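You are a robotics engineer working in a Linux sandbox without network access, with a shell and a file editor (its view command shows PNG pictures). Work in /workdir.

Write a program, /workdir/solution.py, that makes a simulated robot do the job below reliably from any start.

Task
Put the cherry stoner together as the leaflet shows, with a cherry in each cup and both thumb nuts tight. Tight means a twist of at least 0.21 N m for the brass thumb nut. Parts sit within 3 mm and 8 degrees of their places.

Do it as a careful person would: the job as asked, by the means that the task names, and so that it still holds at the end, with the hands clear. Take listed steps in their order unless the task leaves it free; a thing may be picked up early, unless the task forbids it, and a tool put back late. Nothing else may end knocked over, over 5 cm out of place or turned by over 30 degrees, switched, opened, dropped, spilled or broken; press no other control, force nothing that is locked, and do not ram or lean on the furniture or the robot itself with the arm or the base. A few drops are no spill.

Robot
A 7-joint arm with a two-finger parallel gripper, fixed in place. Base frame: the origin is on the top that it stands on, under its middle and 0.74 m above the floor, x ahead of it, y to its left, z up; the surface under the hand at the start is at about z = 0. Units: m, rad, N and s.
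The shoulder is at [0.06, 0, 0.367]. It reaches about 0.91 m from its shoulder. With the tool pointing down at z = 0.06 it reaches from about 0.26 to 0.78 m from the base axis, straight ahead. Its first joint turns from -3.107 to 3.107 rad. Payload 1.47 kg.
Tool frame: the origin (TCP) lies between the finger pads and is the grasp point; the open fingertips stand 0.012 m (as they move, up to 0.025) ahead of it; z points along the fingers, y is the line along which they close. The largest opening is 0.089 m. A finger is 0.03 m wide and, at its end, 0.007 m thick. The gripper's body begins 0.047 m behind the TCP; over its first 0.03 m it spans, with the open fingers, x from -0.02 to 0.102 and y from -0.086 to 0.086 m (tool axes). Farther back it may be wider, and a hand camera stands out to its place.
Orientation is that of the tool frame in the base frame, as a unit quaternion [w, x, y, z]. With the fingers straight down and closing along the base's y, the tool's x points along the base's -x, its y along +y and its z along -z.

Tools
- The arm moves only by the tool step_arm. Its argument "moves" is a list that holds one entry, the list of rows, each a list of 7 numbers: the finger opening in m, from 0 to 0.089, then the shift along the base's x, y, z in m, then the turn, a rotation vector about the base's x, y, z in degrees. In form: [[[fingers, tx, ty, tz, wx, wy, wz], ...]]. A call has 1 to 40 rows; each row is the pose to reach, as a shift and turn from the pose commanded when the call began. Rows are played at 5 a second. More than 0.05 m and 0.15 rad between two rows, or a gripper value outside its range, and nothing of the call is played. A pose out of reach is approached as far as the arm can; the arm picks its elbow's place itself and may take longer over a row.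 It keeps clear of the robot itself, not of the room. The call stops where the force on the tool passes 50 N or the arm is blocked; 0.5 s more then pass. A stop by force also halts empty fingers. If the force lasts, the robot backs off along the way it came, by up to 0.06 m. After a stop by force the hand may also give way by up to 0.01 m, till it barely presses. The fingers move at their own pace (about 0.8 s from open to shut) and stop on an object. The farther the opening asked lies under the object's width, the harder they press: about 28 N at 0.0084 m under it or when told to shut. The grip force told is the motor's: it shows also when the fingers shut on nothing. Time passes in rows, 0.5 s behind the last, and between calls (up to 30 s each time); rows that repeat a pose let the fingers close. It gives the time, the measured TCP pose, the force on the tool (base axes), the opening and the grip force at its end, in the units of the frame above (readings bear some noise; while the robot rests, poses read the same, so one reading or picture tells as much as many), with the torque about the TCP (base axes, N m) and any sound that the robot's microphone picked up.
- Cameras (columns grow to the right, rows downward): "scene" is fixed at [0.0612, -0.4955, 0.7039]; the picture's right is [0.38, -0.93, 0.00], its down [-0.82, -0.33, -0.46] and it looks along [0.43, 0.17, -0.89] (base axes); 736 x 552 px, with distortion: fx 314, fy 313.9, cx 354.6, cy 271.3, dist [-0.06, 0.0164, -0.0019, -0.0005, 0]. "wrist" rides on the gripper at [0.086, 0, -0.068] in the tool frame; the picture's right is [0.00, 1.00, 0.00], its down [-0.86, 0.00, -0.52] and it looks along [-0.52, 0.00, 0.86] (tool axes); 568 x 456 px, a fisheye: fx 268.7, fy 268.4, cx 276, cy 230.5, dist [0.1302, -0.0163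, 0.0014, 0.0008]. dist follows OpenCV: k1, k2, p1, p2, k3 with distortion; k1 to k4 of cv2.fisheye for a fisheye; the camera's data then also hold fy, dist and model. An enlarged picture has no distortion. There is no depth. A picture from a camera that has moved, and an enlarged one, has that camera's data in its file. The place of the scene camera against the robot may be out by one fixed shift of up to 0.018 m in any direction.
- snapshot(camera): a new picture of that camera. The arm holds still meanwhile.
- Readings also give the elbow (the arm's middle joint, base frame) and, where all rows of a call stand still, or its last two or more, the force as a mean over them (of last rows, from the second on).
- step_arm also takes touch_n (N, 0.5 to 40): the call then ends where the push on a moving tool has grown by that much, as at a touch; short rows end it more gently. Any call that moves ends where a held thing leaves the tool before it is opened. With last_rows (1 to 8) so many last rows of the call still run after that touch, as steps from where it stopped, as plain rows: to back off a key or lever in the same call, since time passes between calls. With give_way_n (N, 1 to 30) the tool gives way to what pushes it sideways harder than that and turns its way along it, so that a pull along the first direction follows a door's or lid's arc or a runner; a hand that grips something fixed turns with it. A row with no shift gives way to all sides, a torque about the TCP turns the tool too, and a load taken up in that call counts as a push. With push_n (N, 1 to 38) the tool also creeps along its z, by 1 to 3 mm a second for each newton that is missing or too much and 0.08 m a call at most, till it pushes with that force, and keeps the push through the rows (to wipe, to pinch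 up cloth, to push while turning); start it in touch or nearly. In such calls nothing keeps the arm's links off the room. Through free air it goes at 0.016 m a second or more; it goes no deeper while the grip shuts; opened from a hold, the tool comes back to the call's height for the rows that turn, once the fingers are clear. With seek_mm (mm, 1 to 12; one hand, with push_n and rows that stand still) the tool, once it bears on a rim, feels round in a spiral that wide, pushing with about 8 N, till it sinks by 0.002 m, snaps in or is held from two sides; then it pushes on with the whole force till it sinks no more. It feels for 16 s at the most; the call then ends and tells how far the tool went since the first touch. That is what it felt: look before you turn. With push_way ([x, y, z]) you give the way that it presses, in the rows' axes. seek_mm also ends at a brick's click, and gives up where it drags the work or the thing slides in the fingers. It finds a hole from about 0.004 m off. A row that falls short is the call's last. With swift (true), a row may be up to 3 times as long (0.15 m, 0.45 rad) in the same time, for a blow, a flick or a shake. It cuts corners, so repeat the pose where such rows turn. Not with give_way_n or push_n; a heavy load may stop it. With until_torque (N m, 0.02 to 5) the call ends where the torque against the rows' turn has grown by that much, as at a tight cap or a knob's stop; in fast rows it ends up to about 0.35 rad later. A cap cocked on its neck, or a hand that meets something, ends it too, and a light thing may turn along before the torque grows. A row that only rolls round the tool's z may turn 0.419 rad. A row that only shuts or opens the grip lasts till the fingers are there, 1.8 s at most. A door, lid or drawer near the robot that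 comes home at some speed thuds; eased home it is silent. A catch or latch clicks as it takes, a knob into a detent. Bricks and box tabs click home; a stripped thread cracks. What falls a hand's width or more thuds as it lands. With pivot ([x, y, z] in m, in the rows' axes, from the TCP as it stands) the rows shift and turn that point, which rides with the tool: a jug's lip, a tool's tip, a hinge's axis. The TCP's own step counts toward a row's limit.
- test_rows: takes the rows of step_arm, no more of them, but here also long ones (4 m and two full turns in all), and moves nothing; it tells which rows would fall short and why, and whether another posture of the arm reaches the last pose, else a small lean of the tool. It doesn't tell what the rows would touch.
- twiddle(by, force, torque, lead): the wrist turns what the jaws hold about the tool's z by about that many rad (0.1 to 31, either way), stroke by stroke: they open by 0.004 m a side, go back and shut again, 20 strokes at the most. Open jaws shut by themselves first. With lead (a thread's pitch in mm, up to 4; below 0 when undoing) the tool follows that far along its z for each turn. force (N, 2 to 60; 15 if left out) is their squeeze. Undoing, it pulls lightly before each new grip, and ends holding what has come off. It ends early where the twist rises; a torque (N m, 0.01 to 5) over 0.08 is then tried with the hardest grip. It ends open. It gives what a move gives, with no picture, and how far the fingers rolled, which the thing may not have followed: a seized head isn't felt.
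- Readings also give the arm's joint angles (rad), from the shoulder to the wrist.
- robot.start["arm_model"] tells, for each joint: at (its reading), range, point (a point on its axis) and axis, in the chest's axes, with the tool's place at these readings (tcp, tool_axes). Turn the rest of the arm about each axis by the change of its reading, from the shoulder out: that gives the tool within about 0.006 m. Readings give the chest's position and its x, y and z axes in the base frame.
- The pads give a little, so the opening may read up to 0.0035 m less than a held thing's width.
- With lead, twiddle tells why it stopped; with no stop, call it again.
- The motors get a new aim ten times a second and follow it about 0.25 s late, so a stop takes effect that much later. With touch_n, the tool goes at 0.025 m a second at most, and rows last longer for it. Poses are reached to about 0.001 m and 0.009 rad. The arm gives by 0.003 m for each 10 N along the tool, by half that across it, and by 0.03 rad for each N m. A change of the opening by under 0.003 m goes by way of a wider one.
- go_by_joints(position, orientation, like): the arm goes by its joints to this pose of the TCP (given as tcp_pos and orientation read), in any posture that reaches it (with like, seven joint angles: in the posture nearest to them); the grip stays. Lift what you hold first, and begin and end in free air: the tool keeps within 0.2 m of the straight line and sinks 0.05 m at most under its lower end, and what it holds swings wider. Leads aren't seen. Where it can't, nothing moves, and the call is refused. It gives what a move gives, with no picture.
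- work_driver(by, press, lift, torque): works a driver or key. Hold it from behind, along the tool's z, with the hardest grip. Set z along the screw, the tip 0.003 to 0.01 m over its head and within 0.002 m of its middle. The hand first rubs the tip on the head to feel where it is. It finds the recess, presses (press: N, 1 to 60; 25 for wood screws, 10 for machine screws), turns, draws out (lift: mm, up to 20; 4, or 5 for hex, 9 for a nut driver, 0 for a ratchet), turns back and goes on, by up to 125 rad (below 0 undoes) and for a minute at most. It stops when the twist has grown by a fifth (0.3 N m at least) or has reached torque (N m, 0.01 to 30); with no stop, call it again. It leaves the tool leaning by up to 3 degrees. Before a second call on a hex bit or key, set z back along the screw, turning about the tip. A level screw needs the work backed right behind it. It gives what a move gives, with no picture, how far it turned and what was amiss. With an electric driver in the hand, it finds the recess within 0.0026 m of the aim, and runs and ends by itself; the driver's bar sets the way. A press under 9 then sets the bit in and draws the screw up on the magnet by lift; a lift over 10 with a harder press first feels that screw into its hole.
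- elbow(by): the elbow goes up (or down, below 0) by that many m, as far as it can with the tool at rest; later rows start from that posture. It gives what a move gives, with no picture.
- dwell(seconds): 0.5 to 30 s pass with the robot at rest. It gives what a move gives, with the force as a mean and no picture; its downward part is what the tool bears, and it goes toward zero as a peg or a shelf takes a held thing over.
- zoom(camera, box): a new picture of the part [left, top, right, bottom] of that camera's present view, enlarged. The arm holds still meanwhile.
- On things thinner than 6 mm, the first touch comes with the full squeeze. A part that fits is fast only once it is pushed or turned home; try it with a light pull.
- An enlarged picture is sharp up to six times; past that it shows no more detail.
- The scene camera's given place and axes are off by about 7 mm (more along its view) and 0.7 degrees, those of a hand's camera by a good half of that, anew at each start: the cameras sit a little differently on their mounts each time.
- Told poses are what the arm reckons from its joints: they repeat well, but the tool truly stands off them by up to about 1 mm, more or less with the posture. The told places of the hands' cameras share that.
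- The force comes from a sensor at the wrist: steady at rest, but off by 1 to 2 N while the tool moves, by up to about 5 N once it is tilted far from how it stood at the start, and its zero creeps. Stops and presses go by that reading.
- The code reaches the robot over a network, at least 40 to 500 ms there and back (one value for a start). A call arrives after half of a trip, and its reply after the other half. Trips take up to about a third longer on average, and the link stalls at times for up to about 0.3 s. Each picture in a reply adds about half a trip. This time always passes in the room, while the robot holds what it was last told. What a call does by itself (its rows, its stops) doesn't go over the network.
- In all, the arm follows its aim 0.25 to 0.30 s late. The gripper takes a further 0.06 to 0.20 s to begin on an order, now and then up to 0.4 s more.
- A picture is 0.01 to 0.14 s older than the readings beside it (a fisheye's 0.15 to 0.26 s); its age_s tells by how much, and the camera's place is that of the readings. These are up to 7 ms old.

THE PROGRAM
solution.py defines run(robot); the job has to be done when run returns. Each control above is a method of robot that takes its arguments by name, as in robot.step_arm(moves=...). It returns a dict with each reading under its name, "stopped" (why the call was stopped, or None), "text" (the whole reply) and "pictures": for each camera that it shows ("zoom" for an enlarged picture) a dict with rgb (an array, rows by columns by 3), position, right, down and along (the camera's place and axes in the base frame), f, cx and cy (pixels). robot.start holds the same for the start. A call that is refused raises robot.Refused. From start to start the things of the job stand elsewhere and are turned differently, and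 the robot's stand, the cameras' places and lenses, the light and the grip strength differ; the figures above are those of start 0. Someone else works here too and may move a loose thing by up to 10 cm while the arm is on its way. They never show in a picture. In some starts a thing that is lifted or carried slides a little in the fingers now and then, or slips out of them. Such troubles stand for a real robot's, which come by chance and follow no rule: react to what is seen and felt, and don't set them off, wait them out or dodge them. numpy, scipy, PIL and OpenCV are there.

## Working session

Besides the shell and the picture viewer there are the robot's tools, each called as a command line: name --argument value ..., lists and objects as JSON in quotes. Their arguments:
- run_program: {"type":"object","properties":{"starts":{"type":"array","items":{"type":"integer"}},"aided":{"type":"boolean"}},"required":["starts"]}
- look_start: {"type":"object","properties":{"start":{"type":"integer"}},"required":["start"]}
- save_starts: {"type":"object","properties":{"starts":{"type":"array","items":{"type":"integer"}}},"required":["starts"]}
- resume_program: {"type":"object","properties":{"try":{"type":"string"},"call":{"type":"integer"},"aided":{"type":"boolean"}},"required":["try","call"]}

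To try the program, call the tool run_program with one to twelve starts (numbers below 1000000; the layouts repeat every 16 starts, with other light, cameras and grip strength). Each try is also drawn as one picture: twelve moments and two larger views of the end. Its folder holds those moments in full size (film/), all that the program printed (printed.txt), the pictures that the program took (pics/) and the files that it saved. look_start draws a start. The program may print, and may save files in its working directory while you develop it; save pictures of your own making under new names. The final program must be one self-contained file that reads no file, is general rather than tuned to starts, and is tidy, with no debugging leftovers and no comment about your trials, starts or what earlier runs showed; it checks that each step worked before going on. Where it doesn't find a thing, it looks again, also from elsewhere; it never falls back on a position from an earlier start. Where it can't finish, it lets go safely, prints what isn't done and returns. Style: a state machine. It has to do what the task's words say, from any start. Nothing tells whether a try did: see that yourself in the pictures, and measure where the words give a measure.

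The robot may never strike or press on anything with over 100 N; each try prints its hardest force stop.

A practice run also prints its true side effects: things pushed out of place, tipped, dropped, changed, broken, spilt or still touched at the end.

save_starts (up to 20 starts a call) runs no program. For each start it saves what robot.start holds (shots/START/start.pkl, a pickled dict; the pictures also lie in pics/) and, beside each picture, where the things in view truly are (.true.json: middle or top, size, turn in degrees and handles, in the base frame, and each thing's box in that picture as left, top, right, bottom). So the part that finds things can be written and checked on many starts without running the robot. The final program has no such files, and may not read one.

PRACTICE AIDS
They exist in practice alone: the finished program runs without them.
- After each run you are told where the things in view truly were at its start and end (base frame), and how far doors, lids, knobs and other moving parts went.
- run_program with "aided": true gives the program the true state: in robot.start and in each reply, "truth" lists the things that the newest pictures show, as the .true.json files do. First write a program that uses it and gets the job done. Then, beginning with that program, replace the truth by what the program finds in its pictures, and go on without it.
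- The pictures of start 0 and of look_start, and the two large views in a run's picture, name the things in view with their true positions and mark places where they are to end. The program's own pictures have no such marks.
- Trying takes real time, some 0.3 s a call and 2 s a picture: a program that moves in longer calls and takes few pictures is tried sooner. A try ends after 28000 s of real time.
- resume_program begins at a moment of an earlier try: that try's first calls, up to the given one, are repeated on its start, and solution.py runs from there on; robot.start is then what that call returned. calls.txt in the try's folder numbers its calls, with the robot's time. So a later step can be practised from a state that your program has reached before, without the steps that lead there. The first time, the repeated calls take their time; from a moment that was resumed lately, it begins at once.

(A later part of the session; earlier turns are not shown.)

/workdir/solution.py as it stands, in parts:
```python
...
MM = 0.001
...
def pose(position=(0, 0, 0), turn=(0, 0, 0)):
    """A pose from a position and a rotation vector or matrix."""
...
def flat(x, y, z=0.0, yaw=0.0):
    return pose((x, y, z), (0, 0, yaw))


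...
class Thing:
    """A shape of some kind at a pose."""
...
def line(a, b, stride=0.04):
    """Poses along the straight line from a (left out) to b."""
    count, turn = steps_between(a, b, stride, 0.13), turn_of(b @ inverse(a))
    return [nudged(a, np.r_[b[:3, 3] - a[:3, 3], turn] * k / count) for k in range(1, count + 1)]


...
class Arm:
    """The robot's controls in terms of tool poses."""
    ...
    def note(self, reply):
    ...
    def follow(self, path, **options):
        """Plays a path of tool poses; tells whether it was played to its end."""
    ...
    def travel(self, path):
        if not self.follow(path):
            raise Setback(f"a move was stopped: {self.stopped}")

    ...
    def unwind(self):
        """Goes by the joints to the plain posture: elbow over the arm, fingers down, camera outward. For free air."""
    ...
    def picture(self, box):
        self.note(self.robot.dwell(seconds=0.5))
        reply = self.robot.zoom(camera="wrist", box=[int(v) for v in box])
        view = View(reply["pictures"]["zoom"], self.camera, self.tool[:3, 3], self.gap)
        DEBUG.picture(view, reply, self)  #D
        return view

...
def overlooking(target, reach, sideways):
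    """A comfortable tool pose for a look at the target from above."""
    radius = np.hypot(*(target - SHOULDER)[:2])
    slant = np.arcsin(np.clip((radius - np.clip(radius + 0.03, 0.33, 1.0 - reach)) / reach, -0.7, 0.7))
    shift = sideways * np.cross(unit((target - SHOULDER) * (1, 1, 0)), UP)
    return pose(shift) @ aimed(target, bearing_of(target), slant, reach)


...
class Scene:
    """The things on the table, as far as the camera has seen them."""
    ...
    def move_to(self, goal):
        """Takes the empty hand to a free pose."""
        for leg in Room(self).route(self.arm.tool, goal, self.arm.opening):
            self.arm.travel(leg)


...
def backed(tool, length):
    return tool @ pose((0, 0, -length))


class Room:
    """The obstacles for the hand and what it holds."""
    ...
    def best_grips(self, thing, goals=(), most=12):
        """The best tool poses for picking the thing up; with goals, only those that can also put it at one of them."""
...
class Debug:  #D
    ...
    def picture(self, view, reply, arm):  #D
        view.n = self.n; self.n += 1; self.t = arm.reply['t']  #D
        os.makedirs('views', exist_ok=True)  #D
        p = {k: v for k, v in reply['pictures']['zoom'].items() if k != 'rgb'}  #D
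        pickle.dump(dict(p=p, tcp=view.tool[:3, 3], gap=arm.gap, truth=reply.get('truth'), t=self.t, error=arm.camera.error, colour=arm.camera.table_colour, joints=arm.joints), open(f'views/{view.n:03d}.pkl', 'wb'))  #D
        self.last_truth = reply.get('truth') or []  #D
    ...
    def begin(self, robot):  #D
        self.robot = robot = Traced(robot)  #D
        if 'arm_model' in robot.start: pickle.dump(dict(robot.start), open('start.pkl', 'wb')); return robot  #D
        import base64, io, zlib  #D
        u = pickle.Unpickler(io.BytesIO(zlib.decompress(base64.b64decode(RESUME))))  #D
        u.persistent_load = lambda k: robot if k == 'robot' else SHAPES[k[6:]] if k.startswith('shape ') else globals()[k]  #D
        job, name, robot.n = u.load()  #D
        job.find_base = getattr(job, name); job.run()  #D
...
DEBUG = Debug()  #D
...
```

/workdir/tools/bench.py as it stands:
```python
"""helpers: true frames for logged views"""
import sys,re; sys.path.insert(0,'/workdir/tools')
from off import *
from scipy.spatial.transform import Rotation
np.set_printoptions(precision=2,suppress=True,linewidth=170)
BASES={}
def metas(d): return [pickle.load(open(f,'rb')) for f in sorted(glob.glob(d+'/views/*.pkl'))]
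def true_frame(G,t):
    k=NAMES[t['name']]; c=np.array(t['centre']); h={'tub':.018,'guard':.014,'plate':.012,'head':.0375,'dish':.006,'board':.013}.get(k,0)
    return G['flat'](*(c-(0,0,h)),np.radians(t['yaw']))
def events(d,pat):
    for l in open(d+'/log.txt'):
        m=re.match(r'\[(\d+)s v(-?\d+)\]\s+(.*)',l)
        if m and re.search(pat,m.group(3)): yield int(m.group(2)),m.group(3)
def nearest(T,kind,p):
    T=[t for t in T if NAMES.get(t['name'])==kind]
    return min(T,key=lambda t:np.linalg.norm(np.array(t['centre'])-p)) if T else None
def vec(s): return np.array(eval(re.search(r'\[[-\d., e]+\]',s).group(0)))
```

```bash
cd /workdir && cat tools/lg.sh tools/st.py; cat /tmp/t12.py; tools/lg.sh 025_start80 'cherry|SETBACK|hold|seat' 200 | head -70
```

```text
#!/bin/bash
# lg.sh dir regex : compact log lines
grep -E "$2" runs/$1/log.txt | sed -E 's/([0-9]\.[0-9]{3})[0-9]+/\1/g; s/stopped in row [0-9]+: //; s/the force on the tool changed by as much.{0,6}/TOUCH/; s/the twist at the wrist rose to the torque asked for/TIGHT/; s/; the commanded.*//; s/, /,/g; s/  +/ /g' | cut -c1-${3:-170}
"""state(G,dir,call): loads a saved state offline"""
import sys,glob,pickle; sys.path.insert(0,'/workdir/tools')
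from bench import *
def state(G,d,call):
    fs=sorted(glob.glob(f'/workdir/runs/{d}/states/*.pkl')); f=[x for x in fs if int(x.split('/')[-1][:4])<=call][-1]
    u=pickle.Unpickler(open(f,'rb')); u.persistent_load=lambda k: None if k=='robot' else G['SHAPES'][k[6:]] if k.startswith('shape ') else G[k]
    job,name,n=u.load(); print(f.split('/')[-1]); return job
def everything():
    G=load('a','b','c','d','e','f','g','y'); G['DEBUG'].log=lambda *a: print(*[np.round(x,3).tolist() if isinstance(x,(float,np.ndarray)) else x for x in a]); return G
import sys,time; sys.path.insert(0,'/workdir/tools')
from st import *
G=everything(); globals().update({k:v for k,v in G.items() if not k.startswith('__')})
job=state(G,'023_start64',686); S=job.scene; th=job.thing; cam,V,T=new_views(G,'runs/023_start64',[128,129]); DEBUG.last_truth=T
S.refit(th,V); print(th.frame.round(2))
R=Room(S,without=[th]); job.slot=job.open_slots('spring')[0]
for goals in (list(job.goals().values()),[]):
  for g in R.best_grips(th,goals,most=4): print(len(goals),polar(g).round(2),round(R.hand_gap([g],0.023)*1e3,1))
for d,c in (('023_start74',783),('023_start76',791)):
    job=state(G,d,c); S=job.scene; th=job.thing; S.fixed[0]=Thing('stand',np.eye(4))
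    R=Room(S,without=[th]); g=R.best_grips(th,most=3)[0]; print(polar(g).round(2))
    held=Held(th,inverse(g)@th.frame); R=Room(S,held); way=next(R.ways_out(g,0.03)); print('out',polar(way[-1]).round(2))
    spot=next(R.free_spots(th)); print([polar(t@inverse(held.upright)).round(2) for _,t in R.best_placings(held,[spot],2)])
    t=R.best_placings(held,[spot],2)[0][1]
    print([polar(l[-1]).round(2) for l in R.low_route(way[-1],raised(t@inverse(held.upright),0.025),0.03)])
[92s v26] cand cherry 0.974 0.651 [0.143,-0.268,0.014] 0.0 True
[92s v26] cand cherry 0.966 0.588 [0.227,-0.215,0.014] 0.0 True
[92s v26] cand cherry 0.962 0.661 [0.112,-0.222,0.014] 0.0 True
[92s v26] cand cherry 0.952 0.677 [0.185,-0.243,0.014] 0.0 True
[92s v26] cand cherry 0.924 0.645 [0.202,-0.169,0.014] 0.0 True
[92s v26] cand cherry 0.914 0.682 [0.157,-0.196,0.014] 0.0 True
[92s v26] found cherry [0.185,-0.243,0.014] ERR[-1.9,0.1,0.0] lean 0.0/8
[92s v26] found cherry [0.143,-0.268,0.014] ERR[-2.0,1.7,0.0] lean 0.0/8
[92s v26] found cherry [0.112,-0.222,0.014] ERR[-2.3,2.4,0.0] lean 0.0/8
[92s v26] found cherry [0.157,-0.196,0.014] ERR[-2.1,0.9,0.0] lean 0.0/8
[92s v26] found cherry [0.202,-0.169,0.014] ERR[-3.1,1.2,0.0] lean 0.0/8
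[92s v26] found cherry [0.227,-0.215,0.014] ERR[-2.5,1.2,0.0] lean 0.0/8
[153s v31] seat [0.359,-0.134,0.027,-0.090,0.000,0.003] slot False top 0.111
[157s v31] SETBACK carry nut a move was stopped: the held thing left the tool
[183s v37] SETBACK locate nut the nut is not where it was seen [0.477,-0.107,0.262] 
[226s v46] seat [0.359,-0.134,0.027,-0.085,-0.000,-0.003] slot False top 0.111
[233s v47] hold 51 0.980 0.980 [-0.835,-0.012,0.768] [0.4,-0.5,0.0] ERR[1.7,0.6,-0.1] lean 0.1/180 29.2 24.1
[271s v52] seat [0.420,-0.446,0.048,0.445,0.001,-0.003] slot True top 0.196
[280s v53] hold 48 0.968 0.969 [0.060,-0.069,0.167] [0.0,0.1,-0.0] ERR[-1.4,1.3,0.6] lean 0.2/0 yaw -0.1 2.7 20.8
[305s v55] sits tub True seated 0.581 free 0.738 [0.161,-0.800,0.987] 0.376 ERR[-2.4,1.1,1.0] lean 0.4/0 yaw 0.0
[336s v60] seat [0.440,-0.535,0.078,-1.036,-0.005,-0.003] slot True top 0.198
[347s v61] hold 46 0.934 0.960 [-0.182,-0.008,0.125] [0.0,-0.1,-0.1] ERR[-1.2,2.2,1.2] lean 0.2/1 yaw -0.0 22.7 24.1
[389s v63] sits plate True seated 0.659 free 0.837 [-0.377,-0.239,1.590] 0.318 ERR[-1.8,0.6,1.6] lean 0.3/0 yaw -0.6
[391s v63] > locate cherry True call 287
[398s v65] fit cherry [0.58] [0.227,-0.216,0.014] ERR[-3.0,0.1,0.0] lean 0.0/8
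[398s v65] > plan cherry True call 293
[398s v65] > reach cherry True call 294
[416s v67] > grasp cherry True call 308
[418s v68] > lift cherry True call 311
[422s v68] > carry cherry True call 313
[422s v68] seat [0.419,-0.622,0.084,0.621,-0.0,0.0] slot True top 0.189
[429s v69] hold 27 0.730 0.692 [-1.213,-0.140,0.999] [-0.0,-0.0,-0.0] ERR[-2.7,1.2,-0.4] lean 0.5/5 23.5 1.6
[429s v69] > put_down cherry True call 320
[436s v69] > release cherry True call 325
[439s v69] > check cherry True call 327
[445s v71] sits cherry True seated 0.561 free 0.790 [-0.264,-0.448,2.061] 0.0 ERR[-1.8,0.4,2.4] lean 0.0/17
[445s v71] > choose cherry True call 333
[445s v71] > locate cherry True call 333
[452s v73] fit cherry [0.65] [0.204,-0.169,0.014] ERR[-1.6,1.6,0.0] lean 0.0/8
[452s v73] > plan cherry True call 339
[452s v73] > reach cherry True call 340
[471s v75] > grasp cherry True call 354
[476s v76] > lift cherry True call 359
[480s v76] > carry cherry True call 361
[480s v76] seat [0.397,-0.540,0.084,0.539,-0.0,0.0] slot True top 0.189
[488s v77] hold 21 0.351 0.761 [2.650,-0.110,-4.015] [-0.0,-0.0,-0.0] ERR[-1.8,1.2,-0.7] lean 0.2/8 21.9 1.3
[488s v77] > carry cherry True call 368
[488s v77] SETBACK carry cherry there is nowhere to put the cherry [0.400,-0.203,0.109] 
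[488s v77] > recover cherry True call 428
[488s v77] > carry cherry True call 428
[488s v77] SETBACK carry cherry there is nowhere to put the cherry [0.400,-0.203,0.109] 
[488s v77] > recover cherry True call 488
[488s v77] > carry cherry True call 488
[488s v77] SETBACK carry cherry there is nowhere to put the cherry [0.400,-0.203,0.109] 
[488s v77] > recover cherry True call 548
[488s v77] > carry cherry False call 548
[488s v77] SETBACK carry cherry there is nowhere to put the cherry [0.400,-0.203,0.109] 
[488s v77] > recover cherry False call 608
[488s v77] > carry cherry False call 608
[488s v77] SETBACK carry cherry there is nowhere to put the cherry [0.400,-0.203,0.109] 
[488s v77] > recover cherry False call 668
[488s v77] > carry cherry False call 668
[488s v77] SETBACK carry cherry there is nowhere to put the cherry [0.400,-0.203,0.109] 
[488s v77] > recover cherry False call 728
[488s v77] > carry cherry False call 728
[488s v77] SETBACK carry cherry there is nowhere to put the cherry [0.400,-0.203,0.109] 
[488s v77] > recover cherry False call 788
[488s v77] > carry cherry False call 788
[488s v77] SETBACK carry cherry there is nowhere to put the cherry [0.400,-0.203,0.109] 
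[488s v77] > recover cherry False call 848
```

```bash
cd /workdir && cat runs/022_start49/solution.py | tail -60; cat /tmp/t13.py
```

```text
    T = [t for t in getattr(DEBUG, 'last_truth', []) if NAMES.get(t['name']) == thing.kind]  #D
    if not T: return ''  #D
    t = min(T, key=lambda t: np.linalg.norm(t['centre'] - c))  #D
    return f"ERR{np.round((c - t['centre']) * 1e3, 1).tolist()} lean {np.degrees(lean_of(thing.frame)):.1f}/{t.get('tilt')}" + (f" yaw {(np.degrees(yaw_of(thing.frame)) - t['yaw'] + 90) % 180 - 90:.1f}" if thing.kind in OUTLINES else '')  #D
DEBUG.error = _error  #D
def run(robot):
    robot = DEBUG.begin(robot); arm = Arm(robot); S = Scene(arm); L = DEBUG.log
    T = robot.start['truth'] + robot.snapshot(camera='scene')['truth']
    c0 = np.array(robot.start['tcp_pos']); key = min(BASES, key=lambda k: min(np.linalg.norm(np.array(t['centre'][:2]) - k) for t in T if 'plate' in t['name']))
    dish, nut, post = BASES[key]
    S.base = Thing('base', flat(*post[2:4], 0, post[4])); S.fixed += [S.base, Thing('dish', flat(*dish[:2], 0, np.radians(dish[2])))]
    arm.travel(line(arm.tool, raised(arm.tool, -0.05)))
    S.move_to(overlooking(np.array([*dish[:2], 0]), 0.38, 0)); arm.picture((126, 0, 426, 300))
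    C = [Thing('cherry', pose(t['centre'])) for t in DEBUG.last_truth if 'ripe' in t['name']]; S.loose += C
    def rows(seq, wiggle=0):
        t = arm.reply['t']; arm.opening = seq[-1] * MM
        arm.note(robot.step_arm(moves=[[[o * MM, 0, 0, wiggle * MM * (k % 2), 0, 0, 0] for k, o in enumerate(seq)]]))
        return f"{seq[-1]:.1f}:{arm.gap * 1e3:.1f}/{arm.squeeze}N/{arm.reply['t'] - t:.1f}s{'!' if arm.stopped else ''}"
    def width(c):
        v = arm.close_up(c.cloud); r = v.image[..., 0] - v.image[..., 1] > 0.45; u = np.round(v.project(c.position[None])[0]).astype(int)
        lab = ndimage.label(ndimage.binary_fill_holes(r))[0]; m = lab == lab[u[1], u[0]]
        return round(float(np.sort(m.sum(1))[-8] * np.linalg.norm(v.eye - c.position) / v.f * 1e3), 1)
    ramp_ = list(np.arange(30.5, 20.9, -0.5))
    L('air', rows([31] * 3), rows(ramp_), rows([31] * 3), rows(ramp_, 0.3), rows([31] * 3), rows([22.4] * 3), rows([21.6] * 3), rows([20.8]), rows([31] * 3), rows([20.8]), rows([31] * 3), rows([26.5, 23.4, 20.3]))
    plans = [lambda: [rows([20.3] * 3)], lambda: [rows(ramp_ + [21] * 2)], lambda: [rows(ramp_ + [21] * 2, 0.3)],
             lambda: [rows([25.6] * 3), rows([22.4] * 3), rows([21.6] * 3)], lambda: [rows([22.4] * 3), rows([31] * 3), rows([21.4] * 3)], lambda: [rows([26.5] * 3), rows([23.4] * 3), rows([20.3] * 3)]]
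    for k, (c, plan) in enumerate(zip(C, plans)):
        g = Room(S, without=[c]).best_grips(c, None, 1)[0]; arm.opening = 31 * MM
        S.move_to(backed(g, 0.06)); arm.feel_to(g, 4); arm.steady_at(g); out = [width(c)]
        for _ in range(4):
            out += plan(); rows([31] * 3); out.append(width(c))
        L('plan', k, *out); arm.travel(line(arm.tool, backed(g, 0.06)))
    arm.travel(line(arm.tool, raised(arm.tool, 0.15))); arm.opening = 42 * MM
    def go(p, z): 
        t = tool_at((*p, z), bearing_of(np.array(p))); arm.travel(arc(arm.tool, raised(t, arm.tool[2, 3] - z), 0.03)); return t
    t = go(nut, 0.0273); arm.feel_to(t, 4); arm.steady_at(t); arm.set_fingers(0.018); arm.travel(line(arm.tool, raised(t, 0.2)))
    t = go(post[:2], 0.18); arm.travel(line(arm.tool, t)); arm.steady_at(t); arm.feel_to(raised(t, -0.02), 4); L('on post', arm.tool[:3, 3], arm.gap, arm.squeeze)
    def yaw():
        arm.close_up(apply(arm.tool, SHAPES['nut'].cloud + (0, 0, 0.02))); return [(t['yaw'], t['centre'][2]) for t in DEBUG.last_truth if 'nut' in t['name'] and t['centre'][2] > 0.1]
    def twist(by, torque, step):
        arm.opening = 0.0; n = int(abs(by) / step)
        r = arm.note(robot.step_arm(moves=[[[0, 0, 0, 0, 0, 0, -float(np.degrees(by)) * k / n] for k in range(1, n + 1)]], until_torque=torque))
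        a = r['torque'][2]; s = (arm.stopped or '')[:50]; d = arm.note(robot.dwell(seconds=0.5))
        return f"twist {by} {torque}: T {a} then {d['torque'][2]} roll {np.degrees(polar(arm.tool)[3]):.1f} {s} nut {yaw()}"
    for _ in range(5):
        rolled, fast = arm.twiddle(25, 0.07); L('twiddle', rolled, fast, arm.tool[2, 3], yaw())
        if fast: break
    L(arm.reply['text'][:900])
    arm.travel(arc(arm.tool, tool_at(arm.tool[:3, 3], bearing_of(arm.tool[:3, 3]) + 1.0))); arm.set_fingers(0.0); L('shut', arm.gap, arm.squeeze, arm.reply['torque'], yaw())
    for torque in (0.1, 0.1, 0.1, 0.1): L(twist(0.6, torque, 0.03))
    L(twist(0.3, 1.0, 0.03))
    arm.set_fingers(0.042); L(arm.reply['torque'], yaw()); arm.set_fingers(0.0)
    for torque in (0.1, 0.1, 0.1, 0.1): L(twist(-0.3, torque, 0.03))
    for _ in range(2): L('twiddle', arm.twiddle(25, 0.3), yaw(), arm.reply['t'])
    arm.travel(arc(arm.tool, tool_at(arm.tool[:3, 3], bearing_of(arm.tool[:3, 3])))); arm.set_fingers(0.0); L('shut', arm.gap, arm.squeeze, arm.reply['torque'], yaw())
    for torque in (0.1, 0.1, 0.1, 0.1): L(twist(0.3, torque, 0.03))
    arm.set_fingers(0.042); arm.travel(line(arm.tool, raised(arm.tool, 0.05)))
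BASES = {(0.621, 0.082): ((0.283, -0.085, -135), (0.412, -0.277), (0.3728, 0.0545, 0.435, 0.1167, np.pi / 4)),
         (0.629, -0.385): ((0.211, -0.166, 153), (0.064, -0.412), (0.402, -0.225, 0.49, -0.225, 0)),
         (0.542, -0.39): ((0.179, -0.264, 173), (0.29, -0.448), (0.528, -0.225, 0.44, -0.225, 0))}
import re,glob,sys
for s in (81,83,87,88,90,92,95):
    d=f'runs/025_start{s}'; T={int(l.split()[0]):l for l in open(d+'/trace.txt')}
    for l in open(d+'/log.txt'):
        if '> grasp cherry' in l:
            n=int(l.split()[-1])+1; out=[]
            while 'step_arm 3' in T[n] and float(re.search(r'\[([\d.]+),',T[n]).group(1))<25:
                m=re.search(r'\[([\d.]+),.*-> (\d+)s.*F\[(.*?)\].*gap ([\d.]+) ([\d.]+)N (.*)',T[n]); out.append(f'{m.group(1)}:{m.group(4)}/{m.group(5)}'+('!' if m.group(6).strip() else '')); n+=1
            print(s,n,' '.join(out))
```

```bash
cd /workdir && for s in 48 49 51; do grep -E 'air|plan' runs/022_start$s/log.txt | cut -c1-420; done; python /tmp/t13.py
```

```text
[40s v0] air 31.0:30.8/0.0N/2.7s 21.0:20.8/0.0N/6.6s 31.0:30.8/0.1N/1.7s 21.0:20.8/0.0N/7.2s 31.0:30.8/0.1N/1.7s 22.4:22.0/0.0N/1.7s 21.6:22.0/0.1N/1.5s 20.8:20.8/0.0N/1.6s 31.0:30.8/0.1N/1.9s 20.8:20.8/0.2N/1.4s 31.0:30.8/0.1N/1.7s 20.3:20.0/0.0N/1.6s
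[74s v5] plan 0 24.3 20.3:22.8/5.2N/2.2s 25.5 20.3:22.8/5.1N/2.5s 24.7 20.3:22.8/5.2N/2.5s 25.0 20.3:22.8/5.3N/2.5s 25.1
[131s v10] plan 1 23.6 21.0:22.0/3.8N/7.2s 23.6 21.0:22.4/2.4N/7.4s! 23.5 21.0:21.6/1.7N/8.3s! 22.9 21.0:21.6/1.2N/7.8s! 22.7
[184s v15] plan 2 22.5 21.0:22.0/4.7N/7.4s 21.2 21.0:22.0/4.7N/7.2s 21.8 21.0:22.0/2.7N/7.9s 22.0 21.0:21.6/0.6N/7.8s! 21.3
[234s v20] plan 3 24.1 25.6:26.0/0.0N/3.0s 22.4:22.8/0.0N/1.5s 21.6:22.4/0.4N/2.1s 24.8 25.6:25.2/0.0N/2.2s 22.4:22.4/0.5N/1.5s 21.6:22.4/0.8N/1.5s 24.5 25.6:25.2/0.1N/2.2s 22.4:22.4/0.1N/1.4s 21.6:22.4/0.3N/1.5s 24.6 25.6:25.6/0.0N/2.9s 22.4:22.8/0.1N/1.5s 21.6:22.0/1.1N/2.0s 24.5
[286s v25] plan 4 22.0 22.4:22.4/0.2N/2.4s 31.0:31.2/0.0N/1.7s 21.4:22.0/0.9N/1.7s 22.2 22.4:22.4/0.1N/2.2s 31.0:30.4/0.1N/2.0s 21.4:22.0/0.7N/1.9s 22.0 22.4:22.0/0.5N/2.2s 31.0:31.2/0.1N/1.7s 21.4:22.0/1.1N/1.8s 21.8 22.4:22.4/0.1N/2.2s 31.0:30.4/0.0N/1.8s 21.4:22.0/0.9N/1.9s 21.8
[336s v30] plan 5 25.7 26.5:26.8/0.1N/2.3s 23.4:24.0/0.0N/1.4s 20.3:21.2/1.8N/2.7s! 24.7 26.5:26.8/0.1N/2.3s 23.4:23.6/0.1N/1.6s 20.3:20.8/0.9N/2.3s! 24.0 26.5:26.4/0.1N/2.3s 23.4:23.6/0.0N/1.4s 20.3:20.8/0.3N/1.5s 24.1 26.5:26.8/0.2N/2.3s 23.4:23.6/0.1N/1.5s 20.3:20.8/0.1N/1.5s 24.0
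81 730 22.4:22.4/0.3 21.8:22.4/0.3 21.2:20.8/0.1! 20.6:20.8/0.5 20.0:20.8/0.1 19.4:19.2/0.5! 18.8:19.6/0.3 18.2:19.2/1.5
81 780 22.4:22.4/0.1! 21.8:22.4/0.1 21.2:22.0/1.7!
81 836 22.4:22.8/0.1 21.8:22.0/0.6 21.2:22.0/0.5 20.6:20.0/0.2! 20.0:20.4/0.5 19.4:20.4/0.1 18.8:20.0/1.1!
81 884 22.4:22.8/0.1 21.8:22.8/0.2 21.2:22.4/1.9!
81 925 22.4:22.8/0.2 21.8:22.4/0.3 21.2:22.4/2.1
81 973 22.4:22.8/0.8! 21.8:22.8/0.5 21.2:22.4/2.4!
83 283 22.4:22.3/0.5 21.8:22.3/0.1 21.2:19.9/18.2
83 308 22.4:23.3/1.7
83 357 22.4:22.8/0.0 21.8:22.1/1.2
83 409 22.4:22.3/0.8 21.8:22.3/0.5 21.2:22.3/0.1 20.6:20.4/0.1! 20.0:20.4/0.1 19.4:19.9/1.3
83 455 22.4:22.3/0.3 21.8:22.3/0.3 21.2:22.1/1.7
83 511 22.4:22.8/0.0 21.8:22.3/0.1 21.2:22.3/0.9
83 559 22.4:22.1/0.0 21.8:22.1/0.0 21.2:21.1/0.1 20.6:21.1/0.1 20.0:20.9/0.7 19.4:20.9/2.2
87 244 22.4:22.4/0.8 21.8:22.4/0.3 21.2:22.0/1.8!
87 298 22.4:22.4/0.1! 21.8:22.4/0.1 21.2:29.6/0.1 20.6:21.2/0.3! 20.0:21.2/1.5!
87 345 22.4:22.4/0.1 21.8:22.4/0.0 21.2:36.4/0.1 20.6:21.6/1.3
87 395 22.4:22.4/0.6 21.8:22.4/0.3 21.2:21.2/0.1! 20.6:21.2/0.0 20.0:20.8/1.2!
87 440 22.4:22.8/0.8! 21.8:22.8/0.7 21.2:22.4/1.8
87 486 22.4:22.4/0.4 21.8:22.4/0.2 21.2:19.6/16.1!
87 508 22.4:23.2/1.5
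88 225 22.4:22.3/0.7 21.8:22.3/0.4 21.2:22.0/1.9
88 274 22.4:22.3/0.1! 21.8:22.3/0.0 21.2:22.0/0.9
88 332 22.4:22.9/0.0 21.8:22.0/0.1 21.2:22.0/0.4 20.6:20.8/0.1! 20.0:20.8/0.0 19.4:20.1/0.5 18.8:19.5/1.0
88 380 22.4:22.3/0.4 21.8:22.3/0.1 21.2:20.8/0.2! 20.6:20.8/0.3 20.0:20.8/0.3 19.4:20.5/2.7
88 426 22.4:22.3/0.7 21.8:22.3/0.4 21.2:22.3/0.8 20.6:20.5/0.2! 20.0:20.5/0.9
88 479 22.4:22.3/0.4 21.8:22.3/0.3 21.2:21.7/0.5! 20.6:21.1/1.2
90 235 22.4:23.2/1.7
90 283 22.4:22.4/0.8 21.8:22.4/0.9
90 335 22.4:22.4/0.7 21.8:22.4/0.6 21.2:22.0/1.5
90 380 22.4:22.8/0.1 21.8:22.4/1.0
90 429 22.4:22.4/0.4 21.8:22.4/0.7 21.2:22.0/1.6
90 481 22.4:22.4/0.5 21.8:22.4/0.4 21.2:21.6/0.1! 20.6:20.4/0.2 20.0:20.4/0.0 19.4:20.0/0.6 18.8:19.6/2.5
92 210 22.4:22.7/0.0 21.8:22.5/0.2 21.2:21.3/0.0! 20.6:21.5/0.0 20.0:20.5/0.7! 19.4:20.5/0.5 18.8:19.2/1.1!
92 253 22.4:23.2/2.3
92 297 22.4:22.7/0.1 21.8:22.0/2.0
92 345 22.4:22.7/0.1 21.8:22.5/0.7 21.2:21.3/0.0! 20.6:21.3/0.1 20.0:20.8/1.1
92 394 22.4:22.7/0.1 21.8:22.7/0.1 21.2:22.5/1.3
92 440 22.4:22.5/0.7 21.8:22.5/1.1
95 303 22.4:22.5/0.0! 21.8:22.5/0.1 21.2:21.5/0.6! 20.6:21.5/0.8 20.0:21.3/1.0!
95 350 22.4:22.5/0.1 21.8:22.5/0.4 21.2:22.5/0.6 20.6:20.5/0.0! 20.0:20.5/0.1 19.4:20.5/2.0
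95 399 22.4:22.7/0.0 21.8:22.0/0.8 21.2:22.0/0.7 20.6:21.3/1.8!
95 451 22.4:22.0/0.6 21.8:22.0/0.4 21.2:22.0/0.3 20.6:21.5/2.5
95 501 22.4:22.5/0.6 21.8:22.5/0.1 21.2:22.0/1.5
95 545 22.4:22.7/0.4 21.8:22.7/1.1
--
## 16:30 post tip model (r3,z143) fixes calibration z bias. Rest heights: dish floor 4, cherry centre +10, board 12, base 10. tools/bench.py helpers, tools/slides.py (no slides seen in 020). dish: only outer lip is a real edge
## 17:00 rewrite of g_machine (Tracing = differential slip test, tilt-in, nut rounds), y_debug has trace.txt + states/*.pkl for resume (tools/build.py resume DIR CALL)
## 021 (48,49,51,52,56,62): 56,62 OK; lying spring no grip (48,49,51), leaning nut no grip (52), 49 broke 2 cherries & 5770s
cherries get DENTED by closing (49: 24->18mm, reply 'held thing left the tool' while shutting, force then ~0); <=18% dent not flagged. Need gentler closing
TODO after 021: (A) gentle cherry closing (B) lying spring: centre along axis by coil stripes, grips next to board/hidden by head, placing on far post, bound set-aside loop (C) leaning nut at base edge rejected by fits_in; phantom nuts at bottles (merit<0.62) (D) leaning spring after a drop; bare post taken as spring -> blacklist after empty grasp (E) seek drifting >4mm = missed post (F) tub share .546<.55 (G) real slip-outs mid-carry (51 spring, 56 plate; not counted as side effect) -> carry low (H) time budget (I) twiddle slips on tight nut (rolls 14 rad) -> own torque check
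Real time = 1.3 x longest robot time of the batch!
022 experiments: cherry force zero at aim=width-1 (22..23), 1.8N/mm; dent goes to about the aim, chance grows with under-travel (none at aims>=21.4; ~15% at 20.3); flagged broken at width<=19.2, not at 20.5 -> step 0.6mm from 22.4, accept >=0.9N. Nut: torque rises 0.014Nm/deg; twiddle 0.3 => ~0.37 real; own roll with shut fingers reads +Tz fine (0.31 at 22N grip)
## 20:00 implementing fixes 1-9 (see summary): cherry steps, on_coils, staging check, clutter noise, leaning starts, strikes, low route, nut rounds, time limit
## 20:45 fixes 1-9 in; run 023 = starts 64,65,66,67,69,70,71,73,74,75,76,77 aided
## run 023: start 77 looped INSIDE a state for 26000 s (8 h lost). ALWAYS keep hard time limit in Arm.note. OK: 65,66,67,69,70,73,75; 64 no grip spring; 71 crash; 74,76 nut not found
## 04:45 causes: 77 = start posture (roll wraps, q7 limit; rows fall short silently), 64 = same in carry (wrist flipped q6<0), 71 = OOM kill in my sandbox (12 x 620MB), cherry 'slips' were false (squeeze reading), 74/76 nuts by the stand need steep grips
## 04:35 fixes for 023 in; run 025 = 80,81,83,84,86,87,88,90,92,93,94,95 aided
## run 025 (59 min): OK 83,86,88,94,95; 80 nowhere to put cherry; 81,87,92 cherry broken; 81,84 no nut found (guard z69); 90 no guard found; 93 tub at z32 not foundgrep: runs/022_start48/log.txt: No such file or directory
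grep: runs/022_start51/log.txt: No such file or directory
```

```bash
cd /workdir && cp -r src /tmp/src_025 && cp solution.py /tmp/solution_025.py && cat tools/build.py && cat > /tmp/x_cherry.py <<'EOF'
def run(robot):
    robot = DEBUG.begin(robot); arm = Arm(robot); S = Scene(arm); L = DEBUG.log
    arm.deadline = 400
    try:
        experiment(robot, arm, S, L)
    except Exception as e:
        L('end', repr(e))
def experiment(robot, arm, S, L):
    T = robot.start['truth'] + robot.snapshot(camera='scene')['truth']
    key = min(BASES, key=lambda k: min(np.linalg.norm(np.array(t['centre'][:2]) - k) for t in T if 'plate' in t['name']))
    dish, nut, post = BASES[key]
    S.base = Thing('base', flat(*post[2:4], 0, post[4])); S.fixed += [S.base, Thing('dish', flat(*dish[:2], 0, np.radians(dish[2])))]
    arm.unwind()
    S.move_to(overlooking(np.array([*dish[:2], 0]), 0.38, 0)); arm.picture((126, 0, 426, 300))
    C = [Thing('cherry', pose(t['centre'])) for t in DEBUG.last_truth if 'ripe' in t['name']]; S.loose += C
    rng = np.random.default_rng(int(arm.reply['t'] * 1000) + int(robot.start['pictures']['wrist']['rgb'].sum() % 9973))
    def go(o, n):
        t = arm.reply['t']; arm.opening = o * MM
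        arm.note(robot.step_arm(moves=[[[o * MM, 0, 0, 0, 0, 0, 0]] * n]))
        return f"{arm.gap * 1e3:.1f} {arm.squeeze} {arm.reply['t'] - t:.1f} {int(bool(arm.stopped))}"
    for k, c in enumerate(C):
        g = Room(S, without=[c]).best_grips(c, (), 1)[0]; arm.opening = 31 * MM
        S.move_to(backed(g, 0.04)); arm.follow(line(arm.tool, g, 0.008), touch_n=4)
        w = 22.6
        for j in range(10):
            X, U = rng.choice([27, 31, 40]), rng.choice([0.8, 1.3, 1.8, 2.4])
            go(X, 1); aim = round(w - U, 1); r = go(aim, 3)
            if arm.gap > 25.5 * MM or arm.squeeze > 8: r += ' | ' + go(aim, 2)
            L('C', k, j, X, aim, round(w, 1), r)
            w = arm.gap * 1e3 + arm.squeeze / 8 if arm.squeeze > 0.5 or arm.gap * 1e3 > aim + 0.6 else min(w, aim + 0.3)
            if w < 18.5: break
        go(31, 1); arm.travel(line(arm.tool, backed(g, 0.04)))
BASES = {(0.621, 0.082): ((0.283, -0.085, -135), (0.412, -0.277), (0.3728, 0.0545, 0.435, 0.1167, np.pi / 4)),
         (0.629, -0.385): ((0.211, -0.166, 153), (0.064, -0.412), (0.402, -0.225, 0.49, -0.225, 0)),
         (0.542, -0.39): ((0.179, -0.264, 173), (0.29, -0.448), (0.528, -0.225, 0.44, -0.225, 0))}
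EOF
python tools/build.py /tmp/x_cherry.py && tail -5 solution.py | cut -c1-150; for s in 83 86 88 94 95; do tail -1 runs/025_start$s/log.txt | cut -c1-60; done
```

```text
"""build.py [final] [parts=abcd] [resume=DIR:CALL] [extra files]: concatenates src into solution.py"""
import sys,glob,base64,zlib
args=sys.argv[1:]; final='final' in args; parts=[a[6:] for a in args if a.startswith('parts=')]
files=[f for f in sorted(glob.glob('/workdir/src/*.py')) if not parts or f.split('/')[-1][0] in parts[0]]+[a for a in args if a.endswith('.py')]
text=''.join(open(f).read() for f in files)
for a in args:
    if a.startswith('resume='):
        d,c=a[7:].split(':'); f=sorted(glob.glob(f'/workdir/runs/{d}*/states/{int(c):04d}_*.pkl'))[-1]; print(f)
        text+='RESUME = "'+base64.b64encode(zlib.compress(open(f,'rb').read(),9)).decode()+'"  #D\n'
if final: text=''.join(l for l in text.splitlines(True) if not l.rstrip().endswith('#D'))
compile(text,'s','exec'); open('/workdir/solution.py','w').write(text); print(len(text.splitlines()),'lines',len(text),'bytes')
2026 lines 108409 bytes
            if w < 18.5: break
        go(31, 1); arm.travel(line(arm.tool, backed(g, 0.04)))
BASES = {(0.621, 0.082): ((0.283, -0.085, -135), (0.412, -0.277), (0.3728, 0.0545, 0.435, 0.1167, np.pi / 4)),
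         (0.629, -0.385): ((0.211, -0.166, 153), (0.064, -0.412), (0.402, -0.225, 0.49, -0.225, 0)),
         (0.542, -0.39): ((0.179, -0.264, 173), (0.29, -0.448), (0.528, -0.225, 0.44, -0.225, 0))}
[1608s v176]   sits nut True seated 0.6429 free 0.7572 [-0.3
[1702s v172]   sits nut True seated 0.7572 free 0.9017 [0.07
[1673s v177]   sits nut True seated 0.7965 free 0.9075 [0.38
[1652s v215]   sits nut True seated 0.6627 free 0.7245 [-0.0
[1800s v190]   sits nut True seated 0.7268 free 0.7688 [0.12
```

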